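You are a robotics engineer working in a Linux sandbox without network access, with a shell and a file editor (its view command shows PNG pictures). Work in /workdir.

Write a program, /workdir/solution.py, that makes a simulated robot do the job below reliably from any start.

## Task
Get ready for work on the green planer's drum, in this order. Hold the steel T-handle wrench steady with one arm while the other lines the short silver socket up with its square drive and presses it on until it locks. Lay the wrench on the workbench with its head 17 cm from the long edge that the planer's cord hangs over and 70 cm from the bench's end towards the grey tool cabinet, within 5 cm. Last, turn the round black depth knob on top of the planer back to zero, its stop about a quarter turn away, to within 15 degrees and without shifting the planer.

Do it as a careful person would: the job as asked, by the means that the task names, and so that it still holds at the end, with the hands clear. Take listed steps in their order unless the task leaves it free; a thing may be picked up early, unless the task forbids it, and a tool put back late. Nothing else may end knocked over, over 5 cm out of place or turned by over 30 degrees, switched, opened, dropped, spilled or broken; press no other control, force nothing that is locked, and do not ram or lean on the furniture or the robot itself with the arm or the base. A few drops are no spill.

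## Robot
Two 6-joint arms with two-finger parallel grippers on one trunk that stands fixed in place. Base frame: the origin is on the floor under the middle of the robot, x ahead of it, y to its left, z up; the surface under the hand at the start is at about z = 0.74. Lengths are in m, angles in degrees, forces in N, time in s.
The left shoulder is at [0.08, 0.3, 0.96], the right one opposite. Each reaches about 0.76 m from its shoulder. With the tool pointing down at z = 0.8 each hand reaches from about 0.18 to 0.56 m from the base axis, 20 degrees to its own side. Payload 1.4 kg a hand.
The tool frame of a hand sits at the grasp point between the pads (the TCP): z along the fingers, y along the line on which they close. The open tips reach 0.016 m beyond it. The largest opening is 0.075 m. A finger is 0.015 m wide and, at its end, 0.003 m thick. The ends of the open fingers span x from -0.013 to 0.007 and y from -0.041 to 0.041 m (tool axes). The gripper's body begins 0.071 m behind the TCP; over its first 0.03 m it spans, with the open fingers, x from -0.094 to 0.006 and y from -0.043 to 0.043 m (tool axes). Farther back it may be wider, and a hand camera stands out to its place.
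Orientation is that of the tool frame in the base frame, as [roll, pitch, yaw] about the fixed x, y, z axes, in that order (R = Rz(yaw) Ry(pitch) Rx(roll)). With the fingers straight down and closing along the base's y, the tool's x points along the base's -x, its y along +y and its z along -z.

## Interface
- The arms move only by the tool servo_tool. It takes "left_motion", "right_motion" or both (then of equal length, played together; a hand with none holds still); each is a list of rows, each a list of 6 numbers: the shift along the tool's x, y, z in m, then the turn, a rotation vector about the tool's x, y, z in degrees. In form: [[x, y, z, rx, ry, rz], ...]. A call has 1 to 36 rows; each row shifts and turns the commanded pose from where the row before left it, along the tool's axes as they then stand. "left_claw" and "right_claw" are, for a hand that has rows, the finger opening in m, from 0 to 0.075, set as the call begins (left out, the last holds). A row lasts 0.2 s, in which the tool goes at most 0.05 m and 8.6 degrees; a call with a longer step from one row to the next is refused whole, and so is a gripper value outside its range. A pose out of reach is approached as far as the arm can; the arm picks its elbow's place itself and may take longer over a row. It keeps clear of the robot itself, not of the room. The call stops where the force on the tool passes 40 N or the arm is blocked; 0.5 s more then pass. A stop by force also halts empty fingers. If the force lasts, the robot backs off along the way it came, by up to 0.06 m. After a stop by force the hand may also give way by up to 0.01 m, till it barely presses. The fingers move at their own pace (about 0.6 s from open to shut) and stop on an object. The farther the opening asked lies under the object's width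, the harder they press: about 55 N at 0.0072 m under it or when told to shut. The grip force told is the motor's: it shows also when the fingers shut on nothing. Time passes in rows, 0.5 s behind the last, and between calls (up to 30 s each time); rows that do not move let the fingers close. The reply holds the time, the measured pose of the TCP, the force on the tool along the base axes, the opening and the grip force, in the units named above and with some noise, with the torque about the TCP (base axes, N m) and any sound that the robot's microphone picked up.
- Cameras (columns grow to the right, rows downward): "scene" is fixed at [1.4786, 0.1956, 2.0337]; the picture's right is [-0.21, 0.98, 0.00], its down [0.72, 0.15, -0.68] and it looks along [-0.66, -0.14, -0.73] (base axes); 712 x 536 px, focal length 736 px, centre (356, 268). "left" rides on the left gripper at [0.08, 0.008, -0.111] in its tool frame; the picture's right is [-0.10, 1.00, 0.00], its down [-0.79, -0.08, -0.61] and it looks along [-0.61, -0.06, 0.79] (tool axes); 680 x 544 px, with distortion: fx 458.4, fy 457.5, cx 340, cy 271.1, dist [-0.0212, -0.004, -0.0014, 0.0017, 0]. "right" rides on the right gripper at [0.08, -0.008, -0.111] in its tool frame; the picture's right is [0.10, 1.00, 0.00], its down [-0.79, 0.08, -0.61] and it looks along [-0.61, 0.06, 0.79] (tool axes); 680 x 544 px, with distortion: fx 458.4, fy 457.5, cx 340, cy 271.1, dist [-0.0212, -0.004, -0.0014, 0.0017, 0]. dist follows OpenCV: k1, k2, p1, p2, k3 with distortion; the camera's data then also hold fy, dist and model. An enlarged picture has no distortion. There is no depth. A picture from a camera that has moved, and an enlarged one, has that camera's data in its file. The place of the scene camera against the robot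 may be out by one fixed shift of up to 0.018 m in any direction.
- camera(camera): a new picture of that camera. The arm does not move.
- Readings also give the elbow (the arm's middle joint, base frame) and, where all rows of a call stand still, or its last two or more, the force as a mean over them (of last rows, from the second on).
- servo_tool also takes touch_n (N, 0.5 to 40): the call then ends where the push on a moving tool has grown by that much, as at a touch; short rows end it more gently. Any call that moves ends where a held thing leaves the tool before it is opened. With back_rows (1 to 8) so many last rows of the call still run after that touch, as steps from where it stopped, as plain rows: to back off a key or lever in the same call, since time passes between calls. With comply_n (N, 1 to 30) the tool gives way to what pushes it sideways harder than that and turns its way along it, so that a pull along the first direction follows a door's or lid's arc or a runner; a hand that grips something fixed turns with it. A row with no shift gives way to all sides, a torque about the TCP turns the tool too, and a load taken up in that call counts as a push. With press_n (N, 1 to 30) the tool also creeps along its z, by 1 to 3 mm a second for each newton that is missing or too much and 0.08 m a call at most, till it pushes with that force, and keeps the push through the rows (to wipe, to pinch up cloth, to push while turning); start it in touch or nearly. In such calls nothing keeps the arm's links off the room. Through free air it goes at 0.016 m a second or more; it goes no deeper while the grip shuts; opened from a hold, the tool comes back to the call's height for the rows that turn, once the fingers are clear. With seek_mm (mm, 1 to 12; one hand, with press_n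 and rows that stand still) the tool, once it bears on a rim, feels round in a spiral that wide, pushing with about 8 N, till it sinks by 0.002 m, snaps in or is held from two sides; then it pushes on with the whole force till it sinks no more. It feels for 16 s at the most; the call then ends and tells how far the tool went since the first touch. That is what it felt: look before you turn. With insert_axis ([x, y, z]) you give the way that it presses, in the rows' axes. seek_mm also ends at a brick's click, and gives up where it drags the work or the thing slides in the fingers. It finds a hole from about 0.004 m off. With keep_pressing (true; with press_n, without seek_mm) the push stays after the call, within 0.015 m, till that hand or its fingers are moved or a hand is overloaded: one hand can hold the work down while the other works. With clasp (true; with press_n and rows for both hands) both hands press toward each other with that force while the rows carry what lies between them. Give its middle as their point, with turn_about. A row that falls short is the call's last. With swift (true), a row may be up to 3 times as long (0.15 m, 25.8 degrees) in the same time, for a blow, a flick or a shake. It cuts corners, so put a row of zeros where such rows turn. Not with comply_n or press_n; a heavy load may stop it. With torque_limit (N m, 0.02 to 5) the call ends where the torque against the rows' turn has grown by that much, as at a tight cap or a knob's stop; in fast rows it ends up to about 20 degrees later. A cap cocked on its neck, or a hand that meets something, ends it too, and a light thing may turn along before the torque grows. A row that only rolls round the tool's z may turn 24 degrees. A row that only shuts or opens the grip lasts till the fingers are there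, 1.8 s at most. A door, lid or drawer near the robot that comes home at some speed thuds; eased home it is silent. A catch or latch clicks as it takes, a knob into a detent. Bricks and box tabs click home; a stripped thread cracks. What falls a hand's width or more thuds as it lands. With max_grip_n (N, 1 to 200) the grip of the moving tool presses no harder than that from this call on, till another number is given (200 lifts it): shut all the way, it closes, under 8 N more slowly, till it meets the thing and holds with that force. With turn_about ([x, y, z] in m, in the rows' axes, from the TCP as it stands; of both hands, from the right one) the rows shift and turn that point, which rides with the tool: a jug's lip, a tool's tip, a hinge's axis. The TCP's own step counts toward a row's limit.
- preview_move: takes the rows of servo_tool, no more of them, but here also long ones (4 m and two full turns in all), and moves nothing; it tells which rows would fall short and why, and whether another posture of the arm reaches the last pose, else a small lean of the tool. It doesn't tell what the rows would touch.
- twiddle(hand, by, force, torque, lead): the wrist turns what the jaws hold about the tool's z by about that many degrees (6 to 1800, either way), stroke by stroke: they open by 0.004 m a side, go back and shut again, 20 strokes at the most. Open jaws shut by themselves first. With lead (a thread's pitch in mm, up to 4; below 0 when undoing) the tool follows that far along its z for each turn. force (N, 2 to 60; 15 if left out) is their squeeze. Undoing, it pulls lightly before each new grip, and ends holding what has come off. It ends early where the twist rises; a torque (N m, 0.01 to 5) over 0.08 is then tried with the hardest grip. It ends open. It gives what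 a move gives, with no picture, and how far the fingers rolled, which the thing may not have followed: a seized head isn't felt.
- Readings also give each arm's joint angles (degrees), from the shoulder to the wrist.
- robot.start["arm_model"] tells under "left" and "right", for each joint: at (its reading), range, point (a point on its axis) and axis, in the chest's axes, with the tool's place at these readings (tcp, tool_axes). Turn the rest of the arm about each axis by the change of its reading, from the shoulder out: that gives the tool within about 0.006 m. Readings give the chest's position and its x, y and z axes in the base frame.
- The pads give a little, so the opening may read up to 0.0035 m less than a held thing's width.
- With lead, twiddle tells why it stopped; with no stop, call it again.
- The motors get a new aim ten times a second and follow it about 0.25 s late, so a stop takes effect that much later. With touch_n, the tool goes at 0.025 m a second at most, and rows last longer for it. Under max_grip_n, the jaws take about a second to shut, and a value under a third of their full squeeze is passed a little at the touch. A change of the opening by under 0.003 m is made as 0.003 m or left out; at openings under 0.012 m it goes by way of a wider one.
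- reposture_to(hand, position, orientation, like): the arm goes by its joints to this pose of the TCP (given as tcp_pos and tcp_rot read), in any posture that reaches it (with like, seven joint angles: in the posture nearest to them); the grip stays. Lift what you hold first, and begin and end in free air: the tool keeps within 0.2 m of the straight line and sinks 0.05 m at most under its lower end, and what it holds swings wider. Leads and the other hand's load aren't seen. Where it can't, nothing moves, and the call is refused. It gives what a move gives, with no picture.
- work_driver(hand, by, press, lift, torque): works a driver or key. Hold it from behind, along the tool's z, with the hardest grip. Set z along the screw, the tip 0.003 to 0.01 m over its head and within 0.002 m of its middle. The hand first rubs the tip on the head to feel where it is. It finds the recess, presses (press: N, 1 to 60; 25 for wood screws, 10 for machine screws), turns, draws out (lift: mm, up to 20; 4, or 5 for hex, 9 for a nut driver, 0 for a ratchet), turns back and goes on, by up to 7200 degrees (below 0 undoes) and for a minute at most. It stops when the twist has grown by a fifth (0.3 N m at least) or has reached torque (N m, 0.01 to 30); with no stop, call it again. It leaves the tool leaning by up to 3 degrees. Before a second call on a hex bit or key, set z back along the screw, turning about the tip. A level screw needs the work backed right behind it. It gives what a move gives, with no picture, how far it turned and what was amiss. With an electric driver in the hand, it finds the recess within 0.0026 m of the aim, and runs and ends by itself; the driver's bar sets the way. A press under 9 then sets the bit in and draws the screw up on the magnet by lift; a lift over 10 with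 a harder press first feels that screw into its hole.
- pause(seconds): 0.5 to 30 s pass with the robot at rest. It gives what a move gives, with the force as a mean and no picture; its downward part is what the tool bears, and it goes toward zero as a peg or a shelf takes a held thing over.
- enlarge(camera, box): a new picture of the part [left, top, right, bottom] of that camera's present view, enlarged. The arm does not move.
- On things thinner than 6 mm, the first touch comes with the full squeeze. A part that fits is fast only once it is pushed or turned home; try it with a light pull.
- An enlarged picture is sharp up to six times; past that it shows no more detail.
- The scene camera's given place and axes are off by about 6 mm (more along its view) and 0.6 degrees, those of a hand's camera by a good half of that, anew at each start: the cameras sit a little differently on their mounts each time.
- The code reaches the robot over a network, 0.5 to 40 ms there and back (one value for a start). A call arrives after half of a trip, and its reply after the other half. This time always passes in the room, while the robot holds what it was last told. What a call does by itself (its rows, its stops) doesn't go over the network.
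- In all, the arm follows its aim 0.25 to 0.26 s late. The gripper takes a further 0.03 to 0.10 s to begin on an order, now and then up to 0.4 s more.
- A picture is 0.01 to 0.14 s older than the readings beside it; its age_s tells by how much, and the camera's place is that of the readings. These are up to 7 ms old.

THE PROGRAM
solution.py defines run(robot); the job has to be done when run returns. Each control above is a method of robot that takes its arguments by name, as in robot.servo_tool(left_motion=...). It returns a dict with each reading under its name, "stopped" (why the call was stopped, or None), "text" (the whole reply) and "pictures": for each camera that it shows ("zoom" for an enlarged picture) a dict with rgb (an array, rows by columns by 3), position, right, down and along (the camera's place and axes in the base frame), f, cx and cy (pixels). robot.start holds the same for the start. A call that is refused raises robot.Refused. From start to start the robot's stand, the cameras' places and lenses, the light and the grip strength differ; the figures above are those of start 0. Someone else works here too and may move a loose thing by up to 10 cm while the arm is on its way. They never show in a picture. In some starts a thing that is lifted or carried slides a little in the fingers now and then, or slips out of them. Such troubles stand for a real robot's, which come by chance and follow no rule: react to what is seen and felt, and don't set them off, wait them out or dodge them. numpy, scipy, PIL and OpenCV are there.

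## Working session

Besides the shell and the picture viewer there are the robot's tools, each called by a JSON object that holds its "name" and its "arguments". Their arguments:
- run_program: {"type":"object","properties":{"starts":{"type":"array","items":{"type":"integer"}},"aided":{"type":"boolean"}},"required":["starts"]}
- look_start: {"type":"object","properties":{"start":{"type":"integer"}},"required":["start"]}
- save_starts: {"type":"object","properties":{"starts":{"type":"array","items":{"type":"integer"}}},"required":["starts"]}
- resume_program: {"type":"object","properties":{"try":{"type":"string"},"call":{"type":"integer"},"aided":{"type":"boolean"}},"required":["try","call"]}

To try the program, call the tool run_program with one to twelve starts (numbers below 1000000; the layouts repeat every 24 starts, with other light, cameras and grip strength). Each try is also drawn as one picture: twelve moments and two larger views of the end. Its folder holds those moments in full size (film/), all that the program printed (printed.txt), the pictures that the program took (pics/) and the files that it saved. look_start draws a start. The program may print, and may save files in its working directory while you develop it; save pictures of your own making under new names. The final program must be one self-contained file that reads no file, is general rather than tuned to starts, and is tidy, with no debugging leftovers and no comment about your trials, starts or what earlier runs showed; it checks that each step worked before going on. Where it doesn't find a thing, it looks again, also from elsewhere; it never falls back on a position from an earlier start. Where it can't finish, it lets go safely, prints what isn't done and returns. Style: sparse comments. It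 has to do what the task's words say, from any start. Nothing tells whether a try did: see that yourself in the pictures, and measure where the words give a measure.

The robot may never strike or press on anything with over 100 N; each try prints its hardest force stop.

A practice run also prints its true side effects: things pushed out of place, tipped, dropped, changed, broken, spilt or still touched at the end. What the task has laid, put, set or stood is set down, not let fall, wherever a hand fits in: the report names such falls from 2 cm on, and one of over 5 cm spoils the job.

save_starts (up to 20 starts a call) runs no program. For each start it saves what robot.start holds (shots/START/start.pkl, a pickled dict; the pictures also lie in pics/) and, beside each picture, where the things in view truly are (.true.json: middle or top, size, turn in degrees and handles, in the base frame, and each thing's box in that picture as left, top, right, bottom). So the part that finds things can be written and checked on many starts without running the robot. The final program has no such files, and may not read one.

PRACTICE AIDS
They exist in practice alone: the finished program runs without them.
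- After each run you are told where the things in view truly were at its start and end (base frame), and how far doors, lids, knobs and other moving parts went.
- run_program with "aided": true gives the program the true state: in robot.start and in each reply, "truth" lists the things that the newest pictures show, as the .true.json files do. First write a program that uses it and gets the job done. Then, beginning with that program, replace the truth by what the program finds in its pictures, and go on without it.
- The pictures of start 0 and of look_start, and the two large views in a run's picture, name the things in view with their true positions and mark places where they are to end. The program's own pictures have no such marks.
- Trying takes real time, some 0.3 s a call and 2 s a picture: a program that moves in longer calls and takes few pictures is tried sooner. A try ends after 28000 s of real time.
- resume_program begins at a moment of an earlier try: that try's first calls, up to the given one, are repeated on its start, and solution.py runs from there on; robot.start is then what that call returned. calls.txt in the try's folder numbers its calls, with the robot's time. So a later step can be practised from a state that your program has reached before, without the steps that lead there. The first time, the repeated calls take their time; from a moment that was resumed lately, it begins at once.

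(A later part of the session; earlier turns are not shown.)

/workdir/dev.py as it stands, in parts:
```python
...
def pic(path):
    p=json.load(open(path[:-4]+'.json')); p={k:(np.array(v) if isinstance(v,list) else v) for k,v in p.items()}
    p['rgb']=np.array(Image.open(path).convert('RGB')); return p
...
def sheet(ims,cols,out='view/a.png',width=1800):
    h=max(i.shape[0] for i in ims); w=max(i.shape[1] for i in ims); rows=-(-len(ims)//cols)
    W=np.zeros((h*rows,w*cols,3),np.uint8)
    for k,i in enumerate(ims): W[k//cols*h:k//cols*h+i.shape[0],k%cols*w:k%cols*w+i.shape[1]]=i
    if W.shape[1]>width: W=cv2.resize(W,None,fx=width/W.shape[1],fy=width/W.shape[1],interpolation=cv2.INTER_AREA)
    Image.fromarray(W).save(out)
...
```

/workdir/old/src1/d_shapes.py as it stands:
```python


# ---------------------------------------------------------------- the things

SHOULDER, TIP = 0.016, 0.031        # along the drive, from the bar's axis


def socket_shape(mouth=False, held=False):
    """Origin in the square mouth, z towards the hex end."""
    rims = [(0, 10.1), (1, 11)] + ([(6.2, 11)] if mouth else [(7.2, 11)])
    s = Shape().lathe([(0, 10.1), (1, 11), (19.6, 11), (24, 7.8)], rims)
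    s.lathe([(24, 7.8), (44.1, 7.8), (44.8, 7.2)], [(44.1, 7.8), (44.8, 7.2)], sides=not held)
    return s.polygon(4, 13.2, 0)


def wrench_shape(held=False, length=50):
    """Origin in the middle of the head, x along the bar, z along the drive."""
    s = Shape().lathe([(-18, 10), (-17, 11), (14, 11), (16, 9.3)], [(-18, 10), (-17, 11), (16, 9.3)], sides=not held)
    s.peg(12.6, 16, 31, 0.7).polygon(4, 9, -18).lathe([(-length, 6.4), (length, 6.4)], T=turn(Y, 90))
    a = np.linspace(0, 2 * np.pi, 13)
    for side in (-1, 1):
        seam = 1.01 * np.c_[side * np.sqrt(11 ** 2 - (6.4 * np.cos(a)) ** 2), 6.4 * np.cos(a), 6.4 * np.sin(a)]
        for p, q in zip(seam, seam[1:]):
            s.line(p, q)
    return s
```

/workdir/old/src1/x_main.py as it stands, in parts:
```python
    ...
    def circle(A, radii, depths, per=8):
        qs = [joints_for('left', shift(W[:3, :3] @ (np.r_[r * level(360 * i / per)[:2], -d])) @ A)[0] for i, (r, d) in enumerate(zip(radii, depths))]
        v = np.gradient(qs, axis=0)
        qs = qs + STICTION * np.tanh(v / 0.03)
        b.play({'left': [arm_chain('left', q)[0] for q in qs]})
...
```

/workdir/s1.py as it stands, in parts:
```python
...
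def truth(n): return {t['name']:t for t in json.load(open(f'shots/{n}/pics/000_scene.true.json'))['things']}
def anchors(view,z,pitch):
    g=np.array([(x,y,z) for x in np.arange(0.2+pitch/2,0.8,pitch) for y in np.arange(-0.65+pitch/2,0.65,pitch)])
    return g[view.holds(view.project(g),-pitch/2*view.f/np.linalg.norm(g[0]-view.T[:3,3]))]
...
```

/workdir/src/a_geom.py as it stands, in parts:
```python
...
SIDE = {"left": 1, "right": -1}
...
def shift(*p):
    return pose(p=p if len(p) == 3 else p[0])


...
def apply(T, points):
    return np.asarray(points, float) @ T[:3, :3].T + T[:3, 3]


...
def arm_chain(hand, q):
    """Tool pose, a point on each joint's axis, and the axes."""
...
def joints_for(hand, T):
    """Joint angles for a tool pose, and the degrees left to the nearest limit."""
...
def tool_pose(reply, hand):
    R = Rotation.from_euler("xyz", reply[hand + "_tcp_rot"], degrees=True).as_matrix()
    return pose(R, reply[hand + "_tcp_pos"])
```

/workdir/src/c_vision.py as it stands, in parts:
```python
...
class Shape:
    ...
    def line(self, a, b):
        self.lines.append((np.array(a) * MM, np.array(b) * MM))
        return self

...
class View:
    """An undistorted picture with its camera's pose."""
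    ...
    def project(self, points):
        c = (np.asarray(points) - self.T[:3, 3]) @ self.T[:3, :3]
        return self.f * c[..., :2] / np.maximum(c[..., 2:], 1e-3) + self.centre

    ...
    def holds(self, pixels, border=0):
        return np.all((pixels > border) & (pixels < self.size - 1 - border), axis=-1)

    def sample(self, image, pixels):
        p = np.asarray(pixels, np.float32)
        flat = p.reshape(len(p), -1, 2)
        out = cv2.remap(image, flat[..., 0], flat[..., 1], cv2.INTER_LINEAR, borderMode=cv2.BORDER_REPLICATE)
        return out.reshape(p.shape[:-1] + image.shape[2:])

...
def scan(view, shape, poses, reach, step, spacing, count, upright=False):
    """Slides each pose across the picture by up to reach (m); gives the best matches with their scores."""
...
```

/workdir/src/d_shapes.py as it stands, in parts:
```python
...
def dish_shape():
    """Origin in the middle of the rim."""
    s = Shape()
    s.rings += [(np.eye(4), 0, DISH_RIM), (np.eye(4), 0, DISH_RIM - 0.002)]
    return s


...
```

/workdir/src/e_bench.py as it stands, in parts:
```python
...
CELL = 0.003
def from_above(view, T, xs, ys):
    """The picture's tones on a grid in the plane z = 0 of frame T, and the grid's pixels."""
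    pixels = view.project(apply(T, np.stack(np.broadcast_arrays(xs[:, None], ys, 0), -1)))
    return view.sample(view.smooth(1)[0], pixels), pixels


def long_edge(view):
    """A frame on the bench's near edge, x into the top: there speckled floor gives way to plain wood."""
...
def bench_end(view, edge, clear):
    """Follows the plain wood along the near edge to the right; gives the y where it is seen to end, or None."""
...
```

```bash
cd /workdir; cat src/c_vision.py src/d_shapes.py src/e_bench.py
```

```text
# ---------------------------------------------------------------- edge models

MM = 0.001


def hull(points):
    return np.unique(ConvexHull(points).equations.round(6), axis=0)


def moved_hull(T, planes):
    normals = planes[:, :3] @ T[:3, :3].T
    return np.c_[normals, planes[:, 3] - normals @ T[:3, 3]]


def hidden(points, eye, hulls):
    out = np.zeros(len(points), bool)
    for planes in hulls:
        depth = -(points @ planes[:, :3].T + planes[:, 3] + 0.00008)
        rate = (eye - points) @ planes[:, :3].T
        t = depth / np.where(abs(rate) < 1e-12, 1e-12, rate)
        enter = np.where(rate < 0, t, 0).max(1)
        out |= np.maximum(enter, 0) < np.minimum(np.where(rate >= 0, t, 1).min(1), 1)
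    return out


class Shape:
    """Outline and crease edges of a rigid thing. Sizes are given in mm."""

    def __init__(self):
        self.cones, self.rings, self.lines, self.fillets, self.hulls = [], [], [], [], []

    def lathe(self, profile, rims=(), T=np.eye(4), sides=True):
        """A convex body of revolution from (z, radius) pairs."""
        profile = np.array(profile) * MM
        self.cones += [(T, a, b) for a, b in zip(profile, profile[1:]) if sides]
        self.rings += [(T, z * MM, r * MM) for z, r in rims]
        a = np.arange(32) * np.pi / 16
        self.hulls.append(hull(apply(T, [(r * np.cos(t), r * np.sin(t), z) for z, r in profile for t in a])))
        return self

    def line(self, a, b):
        self.lines.append((np.array(a) * MM, np.array(b) * MM))
        return self

    def polygon(self, sides, across, z, start=0):
        r = across / 2 / np.cos(np.pi / sides)
        corners = [r * level(start + (i + 0.5) * 360 / sides) + z * Z for i in range(sides + 1)]
        for a, b in zip(corners, corners[1:]):
            self.line(a, b)
        return self

    def peg(self, across, z0, z1, rounding):
        """A square peg with rounded edges."""
        h, r, corners = (across / 2 - rounding) * MM, rounding * MM, []
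        for a in range(0, 360, 90):
            u, v = level(a), level(a + 90)
            foot, tip = h * (u + v) + z0 * MM * Z, h * (u + v) + (z1 * MM - r) * Z
            self.fillets += [(foot, tip, u, v, r), (tip - 2 * h * v, tip, u, Z, r)]
            corners += [foot + r * u, foot + r * v, tip + r * u, tip + r * v, tip + r * Z]
        self.hulls.append(hull(corners))
        return self.polygon(4, across, z0)

    def edges(self, eye, spacing, covers=()):
        """Points and directions along the edges that show from the eye."""
        points, tangents, lines = [], [], list(self.lines)
        for T, (z0, r0), (z1, r1) in self.cones:
            c = (eye - T[:3, 3]) @ T[:3, :3]
            k = (r0 + (r1 - r0) / (z1 - z0) * (c[2] - z0)) / np.hypot(c[0], c[1])
            if abs(k) < 0.95:
                for side in (-1, 1):
                    u = level(heading(c) + side * np.arccos(k) / RAD)
                    lines.append(apply(T, [r0 * u + z0 * Z, r1 * u + z1 * Z]))
        for a, b, u, v, r in self.fillets:
            n = unit(np.cross(b - a, eye - a))
            n = n * np.sign(n @ (u + v)) if (n @ u) * (n @ v) > 0 else unit(u + v)
            lines.append((a + r * n, b + r * n))
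        for a, b in lines:
            n = int(np.linalg.norm(b - a) / spacing + 0.3)
            points.append(a + (b - a) * ((np.arange(n) + 0.5) / max(n, 1))[:, None])
            tangents.append(np.tile(unit(b - a), (n, 1)))
        for T, z, r in self.rings:
            a = np.linspace(0, 2 * np.pi, max(12, int(2 * np.pi * r / spacing)), endpoint=False)
            points.append(apply(T, np.c_[r * np.cos(a), r * np.sin(a), 0 * a + z]))
            tangents.append(np.c_[-np.sin(a), np.cos(a), 0 * a] @ T[:3, :3].T)
        points, tangents = np.vstack(points), np.vstack(tangents)
        facing = np.linalg.norm(np.cross(tangents, unit(eye - points)), axis=1)
        keep = ~hidden(points, eye, self.hulls + list(covers)) & (facing > 0.3)
        return points[keep], tangents[keep]


# ---------------------------------------------------------------- pictures and model fitting

BINS = 12


class View:
    """An undistorted picture with its camera's pose."""

    def __init__(self, picture, correction=np.eye(4)):
        self.f, self.centre = picture["f"], np.array([picture["cx"], picture["cy"]]) - 0.5
        self.T = frame(picture["position"], picture["along"], np.array(picture["right"])) @ correction
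        self.rgb = np.ascontiguousarray(picture["rgb"], np.uint8)
        self.size = np.array(self.rgb.shape[1::-1])
        mix = np.array([[0.3, 0.55, 0.15], [0.6, -0.6, 0], [0.3, 0.3, -0.6]], np.float32)
        self.tones = cv2.transform(22 * np.sqrt(self.rgb.astype(np.float32) + 8), mix)
        self.covers, self.blurred, self.maps = [], {}, {}

    def project(self, points):
        c = (np.asarray(points) - self.T[:3, 3]) @ self.T[:3, :3]
        return self.f * c[..., :2] / np.maximum(c[..., 2:], 1e-3) + self.centre

    def ray(self, pixel):
        return self.T[:3, :3] @ unit(np.r_[(np.asarray(pixel) - self.centre) / self.f, 1])

    def on_level(self, pixel, z):
        ray = self.ray(pixel)
        return self.T[:3, 3] + ray * (z - self.T[2, 3]) / ray[2]

    def holds(self, pixels, border=0):
        return np.all((pixels > border) & (pixels < self.size - 1 - border), axis=-1)

    def sample(self, image, pixels):
        p = np.asarray(pixels, np.float32)
        flat = p.reshape(len(p), -1, 2)
        out = cv2.remap(image, flat[..., 0], flat[..., 1], cv2.INTER_LINEAR, borderMode=cv2.BORDER_REPLICATE)
        return out.reshape(p.shape[:-1] + image.shape[2:])

    def smooth(self, step):
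        """The picture at a coarser scale, and the slope that its grain alone makes."""
        if step not in self.blurred:
            image = cv2.GaussianBlur(self.tones, (0, 0), 0.7 * step)
            slope = np.linalg.norm(image[::3, 2 * step::3] - image[::3, :-2 * step:3], axis=2) / 2
            self.blurred[step] = image, np.percentile(slope, 35) + 0.15
        return self.blurred[step]

    def strength(self, pixels, normals, reach, step, length):
        """How clearly an edge runs across each normal, from -reach to reach steps along it."""
        image, grain = self.smooth(step)
        along = normals[:, ::-1] * [1, -1]
        across = np.arange(-reach - 5, reach + 6) * step
        grid = (pixels[:, None, None] + across[:, None, None] * normals[:, None, None]
                + np.linspace(-0.5, 0.5, 7)[:, None] * length * along[:, None, None])
        line = self.sample(image, grid).mean(2)
        slope = np.linalg.norm(line[:, 2:] - line[:, :-2], axis=2) / 2
        peak = np.maximum(slope - uniform_filter1d(slope, 9, axis=1) - 0.3 * grain, 0)
        top = maximum_filter(peak, (1, 5))
        return (peak / (top + 1.5 * grain))[:, 4:-4]

    def directions(self, step):
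        """Maps, one for each direction, of how near an edge is."""
        if step not in self.maps:
            image, grain = self.smooth(step)
            small = image[::step, ::step]
            gx, gy = (cv2.Sobel(small, cv2.CV_32F, a, 1 - a) / 8 for a in (1, 0))
            xx, yy, xy = (gx * gx).sum(2), (gy * gy).sum(2), (gx * gy).sum(2)
            slope = np.sqrt(xx + yy)
            peak = np.maximum(slope - 0.9 * cv2.blur(slope, (5, 5)) - 0.3 * grain, 0)
            peak = peak / (peak + 1.5 * grain)
            angle = np.arctan2(2 * xy, xx - yy) / 2 / RAD
            maps = []
            for i in range(BINS):
                m = peak * np.exp(-(wrap(angle - i * 180 / BINS, 180) / 16) ** 2)
                m = cv2.GaussianBlur(cv2.dilate(m.astype(np.float32), np.ones((3, 3))), (0, 0), 0.8)
                maps.append(m - 0.6 * cv2.blur(m, (21, 21)))
            self.maps[step] = np.array(maps)
        return self.maps[step]

    def outline(self, shape, T, spacing):
        """Edge points of a shape at pose T: in its frame, in the picture, and their normals there."""
        back = inv(T)
        eye = apply(back, self.T[:3, 3])
        pitch = spacing * np.linalg.norm(eye) / self.f
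        points, tangents = shape.edges(eye, pitch, [moved_hull(back, c) for c in self.covers])
        pixels = self.project(apply(T, points))
        along = unit(self.project(apply(T, points + 1e-4 * tangents)) - pixels)
        return points, pixels, along[:, ::-1] * [1, -1]


def scan(view, shape, poses, reach, step, spacing, count, upright=False):
    """Slides each pose across the picture by up to reach (m); gives the best matches with their scores."""
    maps, found = view.directions(step), []
    for T in poses:
        centre = view.project(T[:3, 3])
        distance = np.linalg.norm(T[:3, 3] - view.T[:3, 3])
        r = int(reach * view.f / distance / step) + 1
        _, pixels, normals = view.outline(shape, T, spacing)
        near = view.holds(pixels, -r * step)
        if near.sum() < 8:
            continue
        total = np.zeros((2 * r + 1, 2 * r + 1), np.float32)
        bins = np.round(np.arctan2(normals[:, 1], normals[:, 0]) * BINS / np.pi).astype(int) % BINS
        for (u, v), b in zip(np.round(pixels[near] / step).astype(int) - r, bins[near]):
            part = maps[b, max(v, 0):max(v + 2 * r + 1, 0), max(u, 0):max(u + 2 * r + 1, 0)]
            total[max(-v, 0):max(-v, 0) + part.shape[0], max(-u, 0):max(-u, 0) + part.shape[1]] += part
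        rows, columns = np.nonzero(total == cv2.dilate(total, np.ones((5, 5))))
        for i in np.argsort(-total[rows, columns])[:3]:
            spot = centre + step * np.array([columns[i] - r, rows[i] - r])
            place = view.on_level(spot, T[2, 3]) if upright else view.T[:3, 3] + distance * view.ray(spot)
            found.append((total[rows[i], columns[i]] / near.sum(), pose(T[:3, :3], place)))
    best = []
    for score, T in sorted(found, key=lambda f: -f[0]):
        apart = [np.abs(view.project(apply(T, 0.015 * np.eye(3))) - view.project(apply(U, 0.015 * np.eye(3)))).max()
                 for _, U in best]
        if min(apart, default=np.inf) > 3 * step:
            best.append((score, T))
        if len(best) == count:
            break
    return best


def edge_terms(view, shape, T, spacing, reach, step):
    """Edge strengths near the shape's outline, and how a small change of pose moves along them."""
    points, pixels, normals = view.outline(shape, T, spacing)
    seen = view.holds(pixels, 3)
    points, pixels, normals = points[seen], pixels[seen], normals[seen]
    if len(points) < 8:
        return np.zeros((8, 6)), np.zeros((8, 2 * reach + 1)), np.zeros((8, 2))
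    c = apply(inv(view.T) @ T, points)
    pull = view.f / c[:, 2:] * np.c_[normals, -(normals * c[:, :2]).sum(1) / c[:, 2]] @ (inv(view.T) @ T)[:3, :3]
    J = np.c_[pull, np.cross(points, pull) * RAD] / step
    return J, view.strength(pixels, normals, reach, step, spacing), pixels


class Fit:
    def __init__(self, T, score, information):
        self.T, self.score, self.information = T, score, information


def refine(view, shape, T, prior, spread, spacing=14, steps=(3, 2, 1)):
    """Pulls a pose onto the picture's edges. spread: the prior's deviation along and about the shape's axes."""
    rng, spread = np.random.default_rng(0), np.asarray(spread, float)
    for step in steps:
        J, strength, _ = edge_terms(view, shape, T, spacing, 7, step)
        offset = twist(inv(prior) @ T)
        root = np.linalg.cholesky(np.linalg.inv(J.T @ J / len(J) / 1.2 ** 2 + np.diag(spread ** -2)))
        best, rows = np.zeros(6), np.arange(len(J))
        for size, blur in ((1.0, 1.0), (0.6, 0.8), (0.35, 0.6), (0.2, 0.5), (0.1, 0.5)):
            table = np.pad(gaussian_filter1d(strength, blur, axis=1), ((0, 0), (1, 2)))
            trials = best + np.r_[np.zeros((1, 6)), size * rng.standard_normal((400, 6)) @ root.T]
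            at = np.clip(trials @ J.T + 8, 0, 16)
            i = at.astype(int)
            value = (table[rows, i] * (i + 1 - at) + table[rows, i + 1] * (at - i)).mean(1)
            value -= 0.004 * (((offset + trials) / spread) ** 2).sum(1)
            best = trials[np.argsort(-value)[:6]].mean(0)
        T = T @ untwist(best)
    for _ in range(4):
        J, strength, _ = edge_terms(view, shape, T, spacing, 3, steps[-1])
        rows = np.arange(len(J))
        i = 1 + (strength * np.exp(-np.arange(-3, 4) ** 2 / 10))[:, 1:-1].argmax(1)
        a, b, c = (strength[rows, i + k] for k in (-1, 0, 1))
        miss = i - 3 + np.clip((c - a) / (2 * np.maximum(2 * b - a - c, 1e-3)), -1, 1)
        weight = b ** 2 / (1 + (miss / 0.8) ** 2)
        information = (J.T * weight) @ J
        offset = twist(inv(prior) @ T)
        T = T @ untwist(np.linalg.solve(information + np.diag(spread ** -2),
                                        (J.T * weight) @ miss - offset / spread ** 2))
    score = np.mean(b * np.exp(-miss ** 2 / 2)) - 0.004 * ((offset / spread) ** 2).sum()
    return Fit(T, score, information)


# ---------------------------------------------------------------- the things

BENCH = 0.74
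SEAT, TIP = 0.016, 0.031            # along the drive, from the bar's axis
BAR, DISH_RIM, DISH_HEIGHT, KNOB_HEIGHT = 0.125, 0.074, 0.042, 0.096


def socket_shape(mouth=False, held=False):
    """Origin in the square mouth, z towards the hex end."""
    s = Shape().lathe([(0, 9.85), (1, 10.78), (19.3, 10.78), (23.6, 7.68)],
                      [(0, 9.85), (1, 10.78), (6.03 if mouth else 7.13, 10.78)])
    s.lathe([(23.6, 7.68), (43.4, 7.68), (44, 7.06)], [(43.4, 7.68), (44, 7.06)], sides=not held)
    return s.polygon(4, 12.97, 0)


def wrench_shape(held=False, length=50):
    """Origin in the middle of the head, x along the bar, z along the drive."""
    s = Shape().lathe([(-17, 10), (-16, 11), (14, 11), (16, 9.3)], [(-17, 10), (-16, 11), (16, 9.3)], sides=not held)
    s.peg(12.6, 16, 31, 0.7).polygon(4, 9, -17).lathe([(-length, 6.4), (length, 6.4)], T=turn(Y, 90))
    a = np.linspace(0, 2 * np.pi, 13)
    for side in (-1, 1):
        seam = 1.01 * np.c_[side * np.sqrt(11 ** 2 - (6.4 * np.cos(a)) ** 2), 6.4 * np.cos(a), 6.4 * np.sin(a)]
        for p, q in zip(seam, seam[1:]):
            s.line(p, q)
    return s


def bar_shape():
    ends = [(-BAR / MM, 6.4), (BAR / MM, 6.4)]
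    return Shape().lathe(ends, ends, T=turn(Y, 90))


def dish_shape():
    """Origin in the middle of the rim."""
    s = Shape()
    s.rings += [(np.eye(4), 0, DISH_RIM), (np.eye(4), 0, DISH_RIM - 0.002)]
    return s


def knob_shape():
    """Origin in the middle of the top face."""
    s = Shape().lathe([(-22.2, 13.8), (-14.9, 23.6), (-1.9, 23.6), (0, 22.4)], [(0, 22.4), (-1.9, 23.6), (-14.9, 23.6)])
    s.lathe([(-34.8, 13.8), (-22.2, 13.8)], [(-34.8, 13.8)])
    return s.lathe([(-45.6, 21.1), (-37.6, 21.1), (-34.8, 13.8)], [(-37.6, 21.1), (-45.6, 21.1)])


# ---------------------------------------------------------------- the bench and the dial

CELL = 0.003


def from_above(view, T, xs, ys):
    """The picture's tones on a grid in the plane z = 0 of frame T, and the grid's pixels."""
    pixels = view.project(apply(T, np.stack(np.broadcast_arrays(xs[:, None], ys, 0), -1)))
    return view.sample(view.smooth(1)[0], pixels), pixels


def long_edge(view):
    """A frame on the bench's near edge, x into the top: there speckled floor gives way to plain wood."""
    xs, ys, found = np.arange(0.05, 0.55, CELL), np.arange(-0.6, 0.6, CELL), []
    for yaw in np.arange(-10, 10.1, 0.5):
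        T = shift(0, 0, BENCH) @ turn(Z, yaw)
        tones, pixels = from_above(view, T, xs, ys)
        tone = tones[..., 0]
        rough = np.log(np.sqrt(cv2.blur((tone - cv2.blur(tone, (7, 1))) ** 2, (9, 1)) + 0.01) / tone)
        profile = np.percentile(np.where(view.holds(pixels), rough, 0), (25, 35, 45), axis=1).mean(0)
        mean = np.convolve(profile, np.ones(6) / 6, "valid")
        step = mean[:-6] - mean[6:]
        found.append((step.max(), T @ shift(xs[step.argmax() + 6] - CELL / 2, 0, 0), step))
    return max(found, key=lambda f: f[0])


def bench_end(view, edge, clear):
    """Follows the plain wood along the near edge to the right; gives the y where it is seen to end, or None."""
    xs, ys = np.arange(0.015, 0.1, CELL), np.arange(0, -1.1, -CELL)
    tones, pixels = from_above(view, edge, xs, ys)
    seen = view.holds(pixels, 2) & (view.sample(clear, pixels) > 0)
    seen = ~maximum_filter(~seen, (1, 3))
    slope = np.linalg.norm(gaussian_filter1d(tones, 1, axis=1, order=1), axis=2)
    shown = seen.sum(0) >= 12
    crossing = np.array([np.percentile(s[k], 30) if k.any() else 0 for s, k in zip(slope.T, seen.T)])
    if shown.sum() < 20:
        return None
    usual = np.percentile(crossing[shown], 20)
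    return ys, np.where(shown, crossing / usual, np.nan)


def clear_of_arms(view, reply):
    """A mask of the picture that leaves out both arms."""
    mask = np.ones(view.rgb.shape[:2], np.uint8)
    for hand in SIDE:
        T, joints, _ = arm_chain(hand, joints_for(hand, tool_pose(reply, hand))[0])
        gripper = apply(T, [(-0.045, 0, -0.1), (0.06, 0, -0.12), (0, 0, -0.01)])
        for a, b in list(zip(joints, joints[1:])) + [(joints[-1], p) for p in gripper]:
            thickness = 0.13 * view.f / np.linalg.norm(b - view.T[:3, 3])
            cv2.line(mask, *view.project([a, b]).astype(int).tolist(), 0, int(thickness))
    return mask
```

```bash
cd /workdir; cat src/dev_log.py src/x_exp1.py src/x_main.py src/x_res.py mk.sh dev.py s3.py s1.py cal.py
```

```text
import pickle
np.set_printoptions(precision=4, suppress=True, linewidth=170)


class Logged:
    """Development wrapper: records every call."""
    def __init__(self, robot):
        self.r, self.Refused, self.start = robot, robot.Refused, robot.start
        self.log = [("start", {}, self.slim(robot.start))]
        self.truth = {}
        self.note(robot.start)

    def note(self, out):
        for t in out.get("truth") or []:
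            self.truth[t["name"]] = t

    def slim(self, out):
        o = dict(out)
        o["pictures"] = {k: {a: b for a, b in p.items() if a != "rgb"} for k, p in out.get("pictures", {}).items()}
        return o

    def __getattr__(self, name):
        def call(**kw):
            out = getattr(self.r, name)(**kw)
            self.note(out)
            self.log.append((name, kw, self.slim(out)))
            return out
        return call

    def save(self):
        pickle.dump(self.log, open("log.pkl", "wb"))


def slant(p, az, phi):
    return shift(np.array(p)) @ turn(Z, az) @ turn(Y, 180 - phi)


def run(robot):
    robot = Logged(robot)
    try:
        main(robot)
    finally:
        robot.save()


def main(robot):
    b = Body(robot)
    rng = np.random.default_rng(0)
    base = dict(right=slant((0.47, -0.3, 0.88), 0, 20), left=frame((0.47, 0.12, 0.98), level(-90) * 0.77 - Z * 0.64, Z))
    q0 = {h: b.joints(h) for h in SIDE}
    b.play({h: [q0[h] + t * (joints_for(h, base[h])[0] - q0[h]) for t in eased(20)] for h in SIDE})
    pat = lambda a, e, n: [np.sin(i * np.pi / 2) * (a + (e - a) * i / n) for i in range(1, n + 1)] + [0]
    V = dict(A=pat(2.6, 0, 16), B=pat(2.8, 1.0, 10), C=pat(3.6, 0.6, 12), D=[(-1) ** i * (4.5 - 0.35 * i) for i in range(9)] + [0], E=None)
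    res = {k: [] for k in V}
    cur = dict(base)
    for k in range(5):
        for name, v in V.items():
            d = unit(rng.standard_normal(3)) * 0.015
            new = {h: shift(d) @ base[h] for h in SIDE}
            P = {}
            for h in SIDE:
                qs = [b.aim_for(h, blend(cur[h], new[h], t)) for t in eased(3 if v else 6)]
                if v:
                    P[h] = qs + [qs[-1] + STICTION * a for a in v]
                else:
                    s = STICTION * np.sign(qs[-1] - qs[0])
                    P[h] = [q + s for q in qs] + [qs[-1] + s, qs[-1] + s * .5]
            b.play(P)
            cur = new
            res[name].append([np.r_[(b.tool(h) - new[h])[:3, 3] * 1e3, b.joints(h) - joints_for(h, new[h])[0]] for h in SIDE])
    np.set_printoptions(precision=2)
    for k, r in res.items():
        for i in range(2):
            print(k, i, 'mean', np.mean(r, 0)[i], 'sd', np.std(r, 0)[i])



def look(b, cam, points, margin):
    if cam == 'scene':
        p = b.robot.start['pictures']['scene']
        C = frame(p['position'], p['along'], np.array(p['right']))
    else:
        p = b.robot.start['pictures'][cam]
        C = b.tool(cam) @ MOUNT[cam]
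    c = apply(inv(C), points)
    px = p['f'] * c[:, :2] / c[:, 2:] + [p['cx'], p['cy']]
    r = margin * p['f'] / c[:, 2:]
    lo, hi = (px - r).min(0), (px + r).max(0)
    H, W = p['rgb'].shape[:2]
    half = max((hi - lo)[0] / 2, (hi - lo)[1] / 2 * W / H, W / 12) * np.array([1, H / W])
    mid = np.clip((lo + hi) / 2, half, [W, H] - half)
    return View(b.robot.enlarge(camera=cam, box=[int(x) for x in np.r_[mid - half, mid + half].round()])['pictures']['zoom'])


def find(v, shape, T0, reach, turns, spread, k=4):
    c = scan(v, shape, [T0 @ t for t in turns], reach, k, 3 * k, 8)
    return max([refine(v, shape, T, pose(T0[:3, :3], T[:3, 3]), spread, steps=(k, 2, 1), spacing=3 * k) for s, T in c], key=lambda f: f.score)


def tw(T): return (twist(T) * [1e3, 1e3, 1e3, 1, 1, 1]).round(2)


def dither(b, h, aim, size=2.5, n=20):
    q = joints_for(h, aim)[0]
    b.play({h: [arm_chain(h, q + STICTION * size * np.sin(i * np.pi / 2) * (1 - i / n))[0] for i in range(n + 1)]})


WR, SO = wrench_shape(True), socket_shape(held=True)
GW = turn(Y, 15) @ shift(0, 0, 0.021)
GS = turn(Y, 25) @ shift(0, 0, 0.042) @ turn(X, 180)
TURNS = [turn(Y, a) @ turn(X, c) @ turn(Z, e) for a in (-5, 0, 5) for c in (-5, 0, 5) for e in (-4, 4)]
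st = dict(W=np.eye(4), S=GS @ turn(Z, 79 - 90), first=True)


def observe(b, scene=False):
    W0 = b.tool('right') @ GW @ st['W']
    S0 = b.tool('left') @ st['S']
    pts = [apply(W0, [0, 0, 0.0]), apply(S0, [0, 0, 0.04])]
    v = look(b, 'left', pts, 0.02)
    if st['first']:
        fw = find(v, WR, W0, 0.02, TURNS, [.008] * 3 + [4] * 3)
        fs = find(v, SO, S0, 0.015, TURNS[::2], [.005] * 3 + [4, 4, .01])
    else:
        fw = find(v, WR, W0, 0.005, [np.eye(4)], [.004] * 3 + [2] * 3)
        fs = refine(v, SO, S0, S0, [.002] * 3 + [2, 2, .01])
    st.update(W=inv(b.tool('right') @ GW) @ fw.T, S=inv(b.tool('left')) @ fs.T, first=False)
    rel = inv(fw.T) @ fs.T
    rel = rel @ turn(Z, -90 * round(heading(rel[:3, 0]) / 90))
    print('left ', tw(rel), round(fw.score, 2), round(fs.score, 2), 'S', tw(inv(GS) @ st['S']), 'F', b.force('left'), b.force('right'))
    if scene:
        v = look(b, 'scene', pts, 0.04)
        gw = find(v, WR, fw.T, 0.035, TURNS, [.01] * 3 + [4] * 3, 2)
        S1 = gw.T @ inv(fw.T) @ fs.T
        gs = find(v, SO, S1, 0.004, [np.eye(4)], [.002] * 3 + [3, 3, .01], 2)
        r2 = inv(gw.T) @ gs.T
        print('scene', tw(r2 @ turn(Z, -90 * round(heading(r2[:3, 0]) / 90))), round(gw.score, 2), round(gs.score, 2))
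    return fw.T, fw.T @ rel, rel


cd /workdir; cat src/a_geom.py src/b_body.py src/dev_log.py src/x_exp1.py src/x_main.py > solution.py; python -m py_compile solution.py
import json,pickle,sys,time,glob,os
from PIL import Image
for f in ('a_geom','b_body','c_vision','d_shapes','e_bench'):
    if os.path.exists(f'/workdir/src/{f}.py'): exec(open(f'/workdir/src/{f}.py').read())
np.set_printoptions(precision=2,suppress=True,linewidth=170)
def pic(path):
    p=json.load(open(path[:-4]+'.json')); p={k:(np.array(v) if isinstance(v,list) else v) for k,v in p.items()}
    p['rgb']=np.array(Image.open(path).convert('RGB')); return p
def draw(view,items,scale=1,crop=None,text=''):
    im=cv2.resize(view.rgb,None,fx=scale,fy=scale,interpolation=cv2.INTER_CUBIC)
    for k,(shape,T) in enumerate(items):
        _,px,n=view.outline(shape,T,7/scale)
        for p in px: cv2.circle(im,tuple((((p+.5)*scale-.5)*8).round().clip(-1e6,1e6).astype(int).tolist()),7,[(255,0,0),(0,255,0),(0,100,255),(255,0,255)][k%4],-1,cv2.LINE_AA,3)
    if crop: im=im[int(crop[1]*scale):int(crop[3]*scale),int(crop[0]*scale):int(crop[2]*scale)].copy()
    cv2.putText(im,text,(4,18),0,0.6,(255,0,255),2)
    return im
def sheet(ims,cols,out='view/a.png',width=1800):
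    h=max(i.shape[0] for i in ims); w=max(i.shape[1] for i in ims); rows=-(-len(ims)//cols)
    W=np.zeros((h*rows,w*cols,3),np.uint8)
    for k,i in enumerate(ims): W[k//cols*h:k//cols*h+i.shape[0],k%cols*w:k%cols*w+i.shape[1]]=i
    if W.shape[1]>width: W=cv2.resize(W,None,fx=width/W.shape[1],fy=width/W.shape[1],interpolation=cv2.INTER_AREA)
    Image.fromarray(W).save(out)
def tw(T): return (twist(T)*[1e3,1e3,1e3,1,1,1]).round(2)
def pictures_of(run):
    """(file, log index, reply with latest readings and truth) for each picture taken"""
    log=pickle.load(open(f'runs/{run}/log.pkl','rb'))
    files=sorted((f for f in glob.glob(f'runs/{run}/pics/*.png') if not os.path.basename(f).startswith('000')),key=lambda f:int(os.path.basename(f).split('_')[0]))
    out=[];state={};truth={}
    for i,(n,kw,o) in enumerate(log):
        if 'left_tcp_pos' in o: state=o
        truth=dict(truth,**{t['name']:t for t in o.get('truth') or []})
        if n in('camera','enlarge'): out.append([None,i,kw['camera'],state,truth])
    files=files[len(files)-len(out):]
    for o,f in zip(out,files): o[0]=f
    return out
exec(open('s1.py').read().split("if __name__")[0])
def second(r):
    sc=r[2].copy(); i=sc.argmax(); sc[max(0,i-8):i+8]=0; return '%.2f/%.2f'%(r[0],sc.max())
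A=np.full((900,2000,3),255,np.uint8);rng=np.random.default_rng(0); ims=[]
for n in range(72):
    v=View(pic(f'shots/{n}/pics/000_scene.png')); T=truth(n); t=time.time(); st=pickle.load(open(f'shots/{n}/start.pkl','rb'))
    d=np.array(T['steel parts dish']['centre']); x0,y0=d[0]-.3,d[1]-.57
    c=scan(v,dish_shape(),[shift(p) for p in anchors(v,.782,.15)],0.085,1,4,3,True); off=(c[0][1][:2,3]-d[:2])*1e3
    a=long_edge(v); E=a[1]
    m=clear_of_arms(v,st)
    if n in (5,22,1,17): ims.append((v.rgb*(0.6+0.4*m[...,None])).astype(np.uint8))
    ys,p=bench_end(v,E,m); col=tuple(rng.integers(0,200,3).tolist())
    u=(ys-y0-off[1]/1e3+.3)*2000; w=850-np.log(p)*200
    for i in range(len(u)-1):
        if np.isfinite(w[i:i+2]).all(): cv2.line(A,(int(u[i]),int(w[i])),(int(u[i+1]),int(w[i+1])),col,1,cv2.LINE_AA)
    e=(apply(E,[.17,0,0])[0]-x0-.17)*1e3-off[0]
    print(n,second(a),'%.1f'%heading(E[:3,0]),round(e),end=' | ' if n%5!=4 else '\n')
for k in (2,4,8,16): cv2.line(A,(0,int(850-np.log(k)*200)),(2000,int(850-np.log(k)*200)),(255,0,0),1)
Image.fromarray(np.vstack([A,cv2.resize(np.hstack(ims),(2000,376))])).save('view/a.png')
exec(open('dev.py').read())
cv2.setNumThreads(1)
def truth(n): return {t['name']:t for t in json.load(open(f'shots/{n}/pics/000_scene.true.json'))['things']}
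def anchors(view,z,pitch):
    g=np.array([(x,y,z) for x in np.arange(0.2+pitch/2,0.8,pitch) for y in np.arange(-0.65+pitch/2,0.65,pitch)])
    return g[view.holds(view.project(g),-pitch/2*view.f/np.linalg.norm(g[0]-view.T[:3,3]))]
if __name__=='__main__':
  for n in range(32):
    v=View(pic(f'shots/{n}/pics/000_scene.png')); T=truth(n); t=time.time()
    c=scan(v,dish_shape(),[shift(p) for p in anchors(v,.782,.15)],0.085,1,4,3,True)
    d=np.array(T['steel parts dish']['centre'])
    print(n,int(v.f),'dish',[(round(float(s),2),int(np.linalg.norm(U[:2,3]-d[:2])*1e3)) for s,U in c],round(time.time()-t,1),end=' ');t=time.time()
    c=scan(v,bar_shape(),[shift(p)@turn(Z,a) for p in anchors(v,.788,.3) for a in range(-90,90,3)],0.16,1,4,4,True)
    d=np.array(T['t-handle bar']['centre'])
    print('bar',[(round(float(s),2),int(np.linalg.norm(U[:2,3]-d[:2])*1e3),int(heading(U[:3,0]))) for s,U in c],round(time.time()-t,1))
exec(open('dev.py').read())
cv2.setNumThreads(1)
from scipy.spatial import cKDTree
from scipy.optimize import least_squares
def measure(v,shape,T,reach=4,step=1,spacing=6):
    _,px,n=v.outline(shape,T,spacing); k=v.holds(px,4); px,n=px[k],n[k]
    s=v.strength(px,n,reach,step,spacing); rows=np.arange(len(px))
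    i=1+(s*np.exp(-np.arange(-reach,reach+1)**2/(reach**2)))[:,1:-1].argmax(1)
    a,b,c=(s[rows,i+k] for k in(-1,0,1)); miss=i-reach+np.clip((c-a)/(2*np.maximum(2*b-a-c,1e-3)),-1,1)
    k=b>0.3
    return (px+n*miss[:,None]*step)[k],n[k],b[k]
def resid(v,shape,T,M):
    _,px,n=v.outline(shape,T,3)
    key=lambda p,n:np.c_[p,8*(n[:,0]**2-n[:,1]**2),16*n[:,0]*n[:,1]]
    d,j=cKDTree(key(px,n)).query(key(M[0],M[1]))
    return ((M[0]-px[j])*n[j]).sum(1)*np.sign((n[j]*M[1]).sum(1))*M[2]
def bundle(D,make,P,free,rounds=(3,2,1,1,1),prior=0.5):
    """D: list of dict(v,T,kind); make(P,kind)->shape"""
    P0=dict(P)
    for step in rounds:
        for it in range(2):
            S={k:make(P,k) for k in {d['kind'] for d in D}}
            SP=[{k:make(dict(P,**{f:P[f]+0.02}),k) for k in S} for f in free]
            H=np.eye(len(free))/prior**2*0.25; g=-np.array([P[f]-P0[f] for f in free])/prior**2*0.25; keep=[]
            for d in D:
                v,T=d['v'],d['T']
                M=measure(v,S[d['kind']],T,3,step)
                r=resid(v,S[d['kind']],T,M)
                h=np.array([2e-5]*3+[.05]*3)
                A=np.array([(resid(v,S[d['kind']],T@untwist(e*h),M)-r) for e in np.eye(6)]).T
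                B=np.array([(resid(v,s[d['kind']],T,M)-r)/0.02 for s in SP]).T
                bad=(abs(A).max(1)>1.5)|(abs(B).max(1)*0.02>1.0)
                w=(~bad)/(1+(r/(0.6*step))**2)
                Haa=(A.T*w)@A+np.diag((h/([.003]*3+[3]*3))**2); Hab=(A.T*w)@B; ga=-(A.T*w)@r
                K=np.linalg.solve(Haa,np.c_[Hab,ga])
                H+=(B.T*w)@B-Hab.T@K[:,:-1]; g+=-(B.T*w)@r-Hab.T@K[:,-1]
                keep.append((K,h)); d['rms']=np.sqrt((w*r*r).sum()/w.sum()); d['n']=len(r)
            dp=np.linalg.solve(H,g)
            for f,x in zip(free,dp): P[f]=round(float(P[f]+x),3)
            for d,(K,h) in zip(D,keep): d['T']=d['T']@untwist((K[:,-1]-K[:,:-1]@dp)*h)
        print({f:P[f] for f in free},np.round([d['rms'] for d in D],2),flush=True)
    print('sd',dict(zip(free,np.sqrt(np.diag(np.linalg.inv(H))).round(2).tolist())))
    return P
def search(v,shape,T0,reach,turns,scales,spread,k=4,n=14):
    eye=v.T[:3,3]
    poses=[pose((T0@t)[:3,:3],eye+s*(T0[:3,3]-eye)) for t in turns for s in scales]
    c=scan(v,shape,poses,reach,k,3*k,n)
    return max([refine(v,shape,T,pose(T0[:3,:3],T[:3,3]),spread,steps=(k,2,1),spacing=3*k) for s,T in c],key=lambda f:f.score)
def tilts(a,b=None,c=(0,)):
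    return [turn(X,x)@turn(Y,y)@turn(Z,z) for x in a for y in (b or a) for z in c]
```

```bash
cd /workdir; ls runs old old/src1; wc -l old/src1/*; ls runs/013*/pics | head -50
```

```text
old:
src1

old/src1:
a_geom.py
b_body.py
c_vision.py
d_shapes.py
dev_log.py
x_exp1.py
x_main.py
x_res.py

runs:
002_start1
004_start0
005_start0
006_start0
007_start0
008_start0
009_start0
010_start0
011_start0
012_start0
013_start0
014_start1
014_start2
  124 old/src1/a_geom.py
   91 old/src1/b_body.py
  260 old/src1/c_vision.py
   25 old/src1/d_shapes.py
   33 old/src1/dev_log.py
   55 old/src1/x_exp1.py
   43 old/src1/x_main.py
   65 old/src1/x_res.py
  696 total
145_zoom.json
145_zoom.png
146_zoom.json
146_zoom.png
```

View /workdir/start0/pics/000_scene.png

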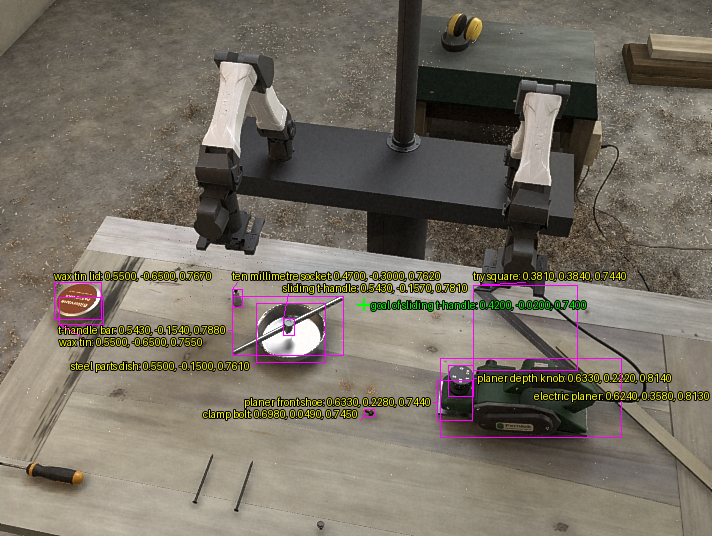

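```bash
cd /workdir; python - <<'E'
s=open('src/e_bench.py').read()
i=s.index('def bench_end')
s=s[:i]+'''def bench_end(view, edge, clear):
    """Follows the plain wood along the near edge to the right; gives the y at which it is seen to end, or None."""
    xs, ys = np.arange(0.015, 0.1, CELL), np.arange(0, -1.1, -CELL)
    tones, pixels = from_above(view, edge, xs, ys)
    seen = ~maximum_filter(~view.holds(pixels, 1) | (view.sample(clear, pixels) == 0), (1, 3))
    slope = np.linalg.norm(gaussian_filter1d(tones, 1, axis=1, order=1), axis=2)
    shown = seen.sum(0) >= 12
    if shown.sum() < 20:
        return None
    crossing = np.array([np.percentile(s[k], 30) if k.any() else 0 for s, k in zip(slope.T, seen.T)]) * shown
    crossing /= np.percentile(crossing[shown], 20)
    tone = (tones[..., 0] * seen).sum(0) / np.maximum(seen.sum(0), 1)
    wood = shown & (tone > 0.75 * np.percentile(tone[shown], 75))
    for i in np.nonzero((crossing > 8) & (crossing == maximum_filter(crossing, 7)))[0]:
        if i > 8 and wood[i - 8:i - 2].all() and np.median(crossing[i - 8:i - 2]) < 3.5:
            return ys[i]
        if i > 8 and wood[i + 3:i + 9].all() and np.median(crossing[i + 3:i + 9]) < 3.5:
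            continue
        if shown[i - 8:i + 9].all():
            return None
    return None


def clear_of_arms(view, reply):
    """A mask of the picture that leaves out both arms."""
    mask = np.ones(view.rgb.shape[:2], np.uint8)
    for hand in SIDE:
        T, joints, _ = arm_chain(hand, joints_for(hand, tool_pose(reply, hand))[0])
        gripper = apply(T, [(-0.05, 0.05, -0.08), (-0.05, -0.05, -0.08), (0.06, 0, -0.12), (0, 0, -0.01)])
        for a, b in list(zip(joints, joints[1:])) + [(joints[-1], p) for p in gripper]:
            thickness = 0.14 * view.f / np.linalg.norm(b - view.T[:3, 3])
            cv2.line(mask, *view.project([a, b]).astype(int).tolist(), 0, int(thickness))
    return mask
'''
s=s.replace('''        found.append((step.max(), T @ shift(xs[step.argmax() + 6] - CELL / 2, 0, 0), step))
    return max(found, key=lambda f: f[0])''','''        found.append((step.max(), T @ shift(xs[step.argmax() + 6] - CELL / 2, 0, 0)))
    return max(found, key=lambda f: f[0])''')
open('src/e_bench.py','w').write(s)
E
cat > s3.py <<'E'
exec(open('s1.py').read().split("if __name__")[0])
ims=[]
for n in range(72):
    v=View(pic(f'shots/{n}/pics/000_scene.png')); T=truth(n); t=time.time(); st=pickle.load(open(f'shots/{n}/start.pkl','rb'))
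    d=np.array(T['steel parts dish']['centre']); x0,y0=d[0]-.3,d[1]-.57
    c=scan(v,dish_shape(),[shift(p) for p in anchors(v,.782,.15)],0.085,1,4,3,True); off=(c[0][1][:2,3]-d[:2])*1e3
    a=long_edge(v); E=a[1]
    m=clear_of_arms(v,st)
    y=bench_end(v,E,m)
    if y is None:
        print(n,'none',end=' | ' if n%6!=5 else '\n'); im=(v.rgb*(0.6+0.4*m[...,None])).astype(np.uint8)
        p=v.project(np.array([x0+off[0]/1e3,y0+off[1]/1e3,.74])); cv2.circle(im,tuple(p.astype(int).tolist()),5,(255,0,0),1); cv2.putText(im,str(n),(4,100),0,0.8,(255,0,255),2); ims.append(im[60:400,:360]); continue
    g=apply(E,[.17,y+.7,0])[:2]*1e3-off-np.array([x0+.17,y0+.7])*1e3
    print(n,g.round(),off.round(),end=' | ' if n%6!=5 else '\n')
sheet(ims,6)
E
export OMP_NUM_THREADS=1 OPENBLAS_NUM_THREADS=1; python s3.py
```

```text
0 [1. 2.] [2. 5.] | 1 [ 8. -1.] [ 22. -20.] | 2 [ 2. -3.] [ 3. 21.] | 3 [ 4. -9.] [-5. -8.] | 4 [-3. -8.] [20.  4.] | 5 none
6 none | 7 none | 8 none | 9 none | 10 [ 1. -6.] [ -8. -11.] | 11 [-8.  3.] [12. 13.]
12 none | 13 [2. 1.] [-0.  3.] | 14 none | 15 none | 16 [   2. -177.] [-14. -11.] | 17 none
18 [-2. -9.] [-12. -14.] | 19 [2. 6.] [-0. 22.] | 20 none | 21 [5. 2.] [27. -0.] | 22 [  2. -10.] [ -4. -10.] | 23 [-3. -7.] [-11. -16.]
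24 [ 6. 17.] [24.  9.] | 25 [ -5. -13.] [ 7. -7.] | 26 [-6. -1.] [-1. 20.] | 27 none | 28 [-4.  2.] [ 2. 24.] | 29 [ 2. -0.] [-3. -2.]
30 [-1. -2.] [-9. -1.] | 31 [ -2. -18.] [  5. -41.] | 32 [-5. -3.] [-8. -2.] | 33 [4. 8.] [22.  9.] | 34 [ 1. -9.] [1. 4.] | 35 [5. 4.] [ -0. -30.]
36 none | 37 none | 38 none | 39 [ 0. -3.] [  1. -11.] | 40 [   5. -220.] [26. 27.] | 41 none
42 [-1.  1.] [-13.  -3.] | 43 [ 2. -3.] [ 3. -5.] | 44 [-12. -20.] [-38. -15.] | 45 [-10. -10.] [ 8. -1.] | 46 none | 47 none
48 [ 8. 19.] [28. -1.] | 49 [-6. -2.] [ -9. -14.] | 50 [ -8. -14.] [-20. -15.] | 51 none | 52 [ -5. -20.] [-17. -12.] | 53 [ -9. -16.] [-13.  -7.]
54 [ 4. -2.] [-4.  5.] | 55 [ 2. -9.] [ 16. -20.] | 56 [2. 2.] [ 9. -7.] | 57 [ 3. -4.] [12.  8.] | 58 [ -1. -12.] [-10.   1.] | 59 [-3. -2.] [-2.  3.]
60 [ 2. -4.] [  5. -10.] | 61 [ 1. -4.] [-2. -7.] | 62 none | 63 none | 64 [-7. -8.] [ -7. -21.] | 65 none
66 [ -0. -10.] [-25.  -7.] | 67 none | 68 [4. 0.] [4. 0.] | 69 [ -0. -15.] [  2. -18.] | 70 [8. 2.] [21. -1.] | 71 [1. 2.] [-16.  15.]
```

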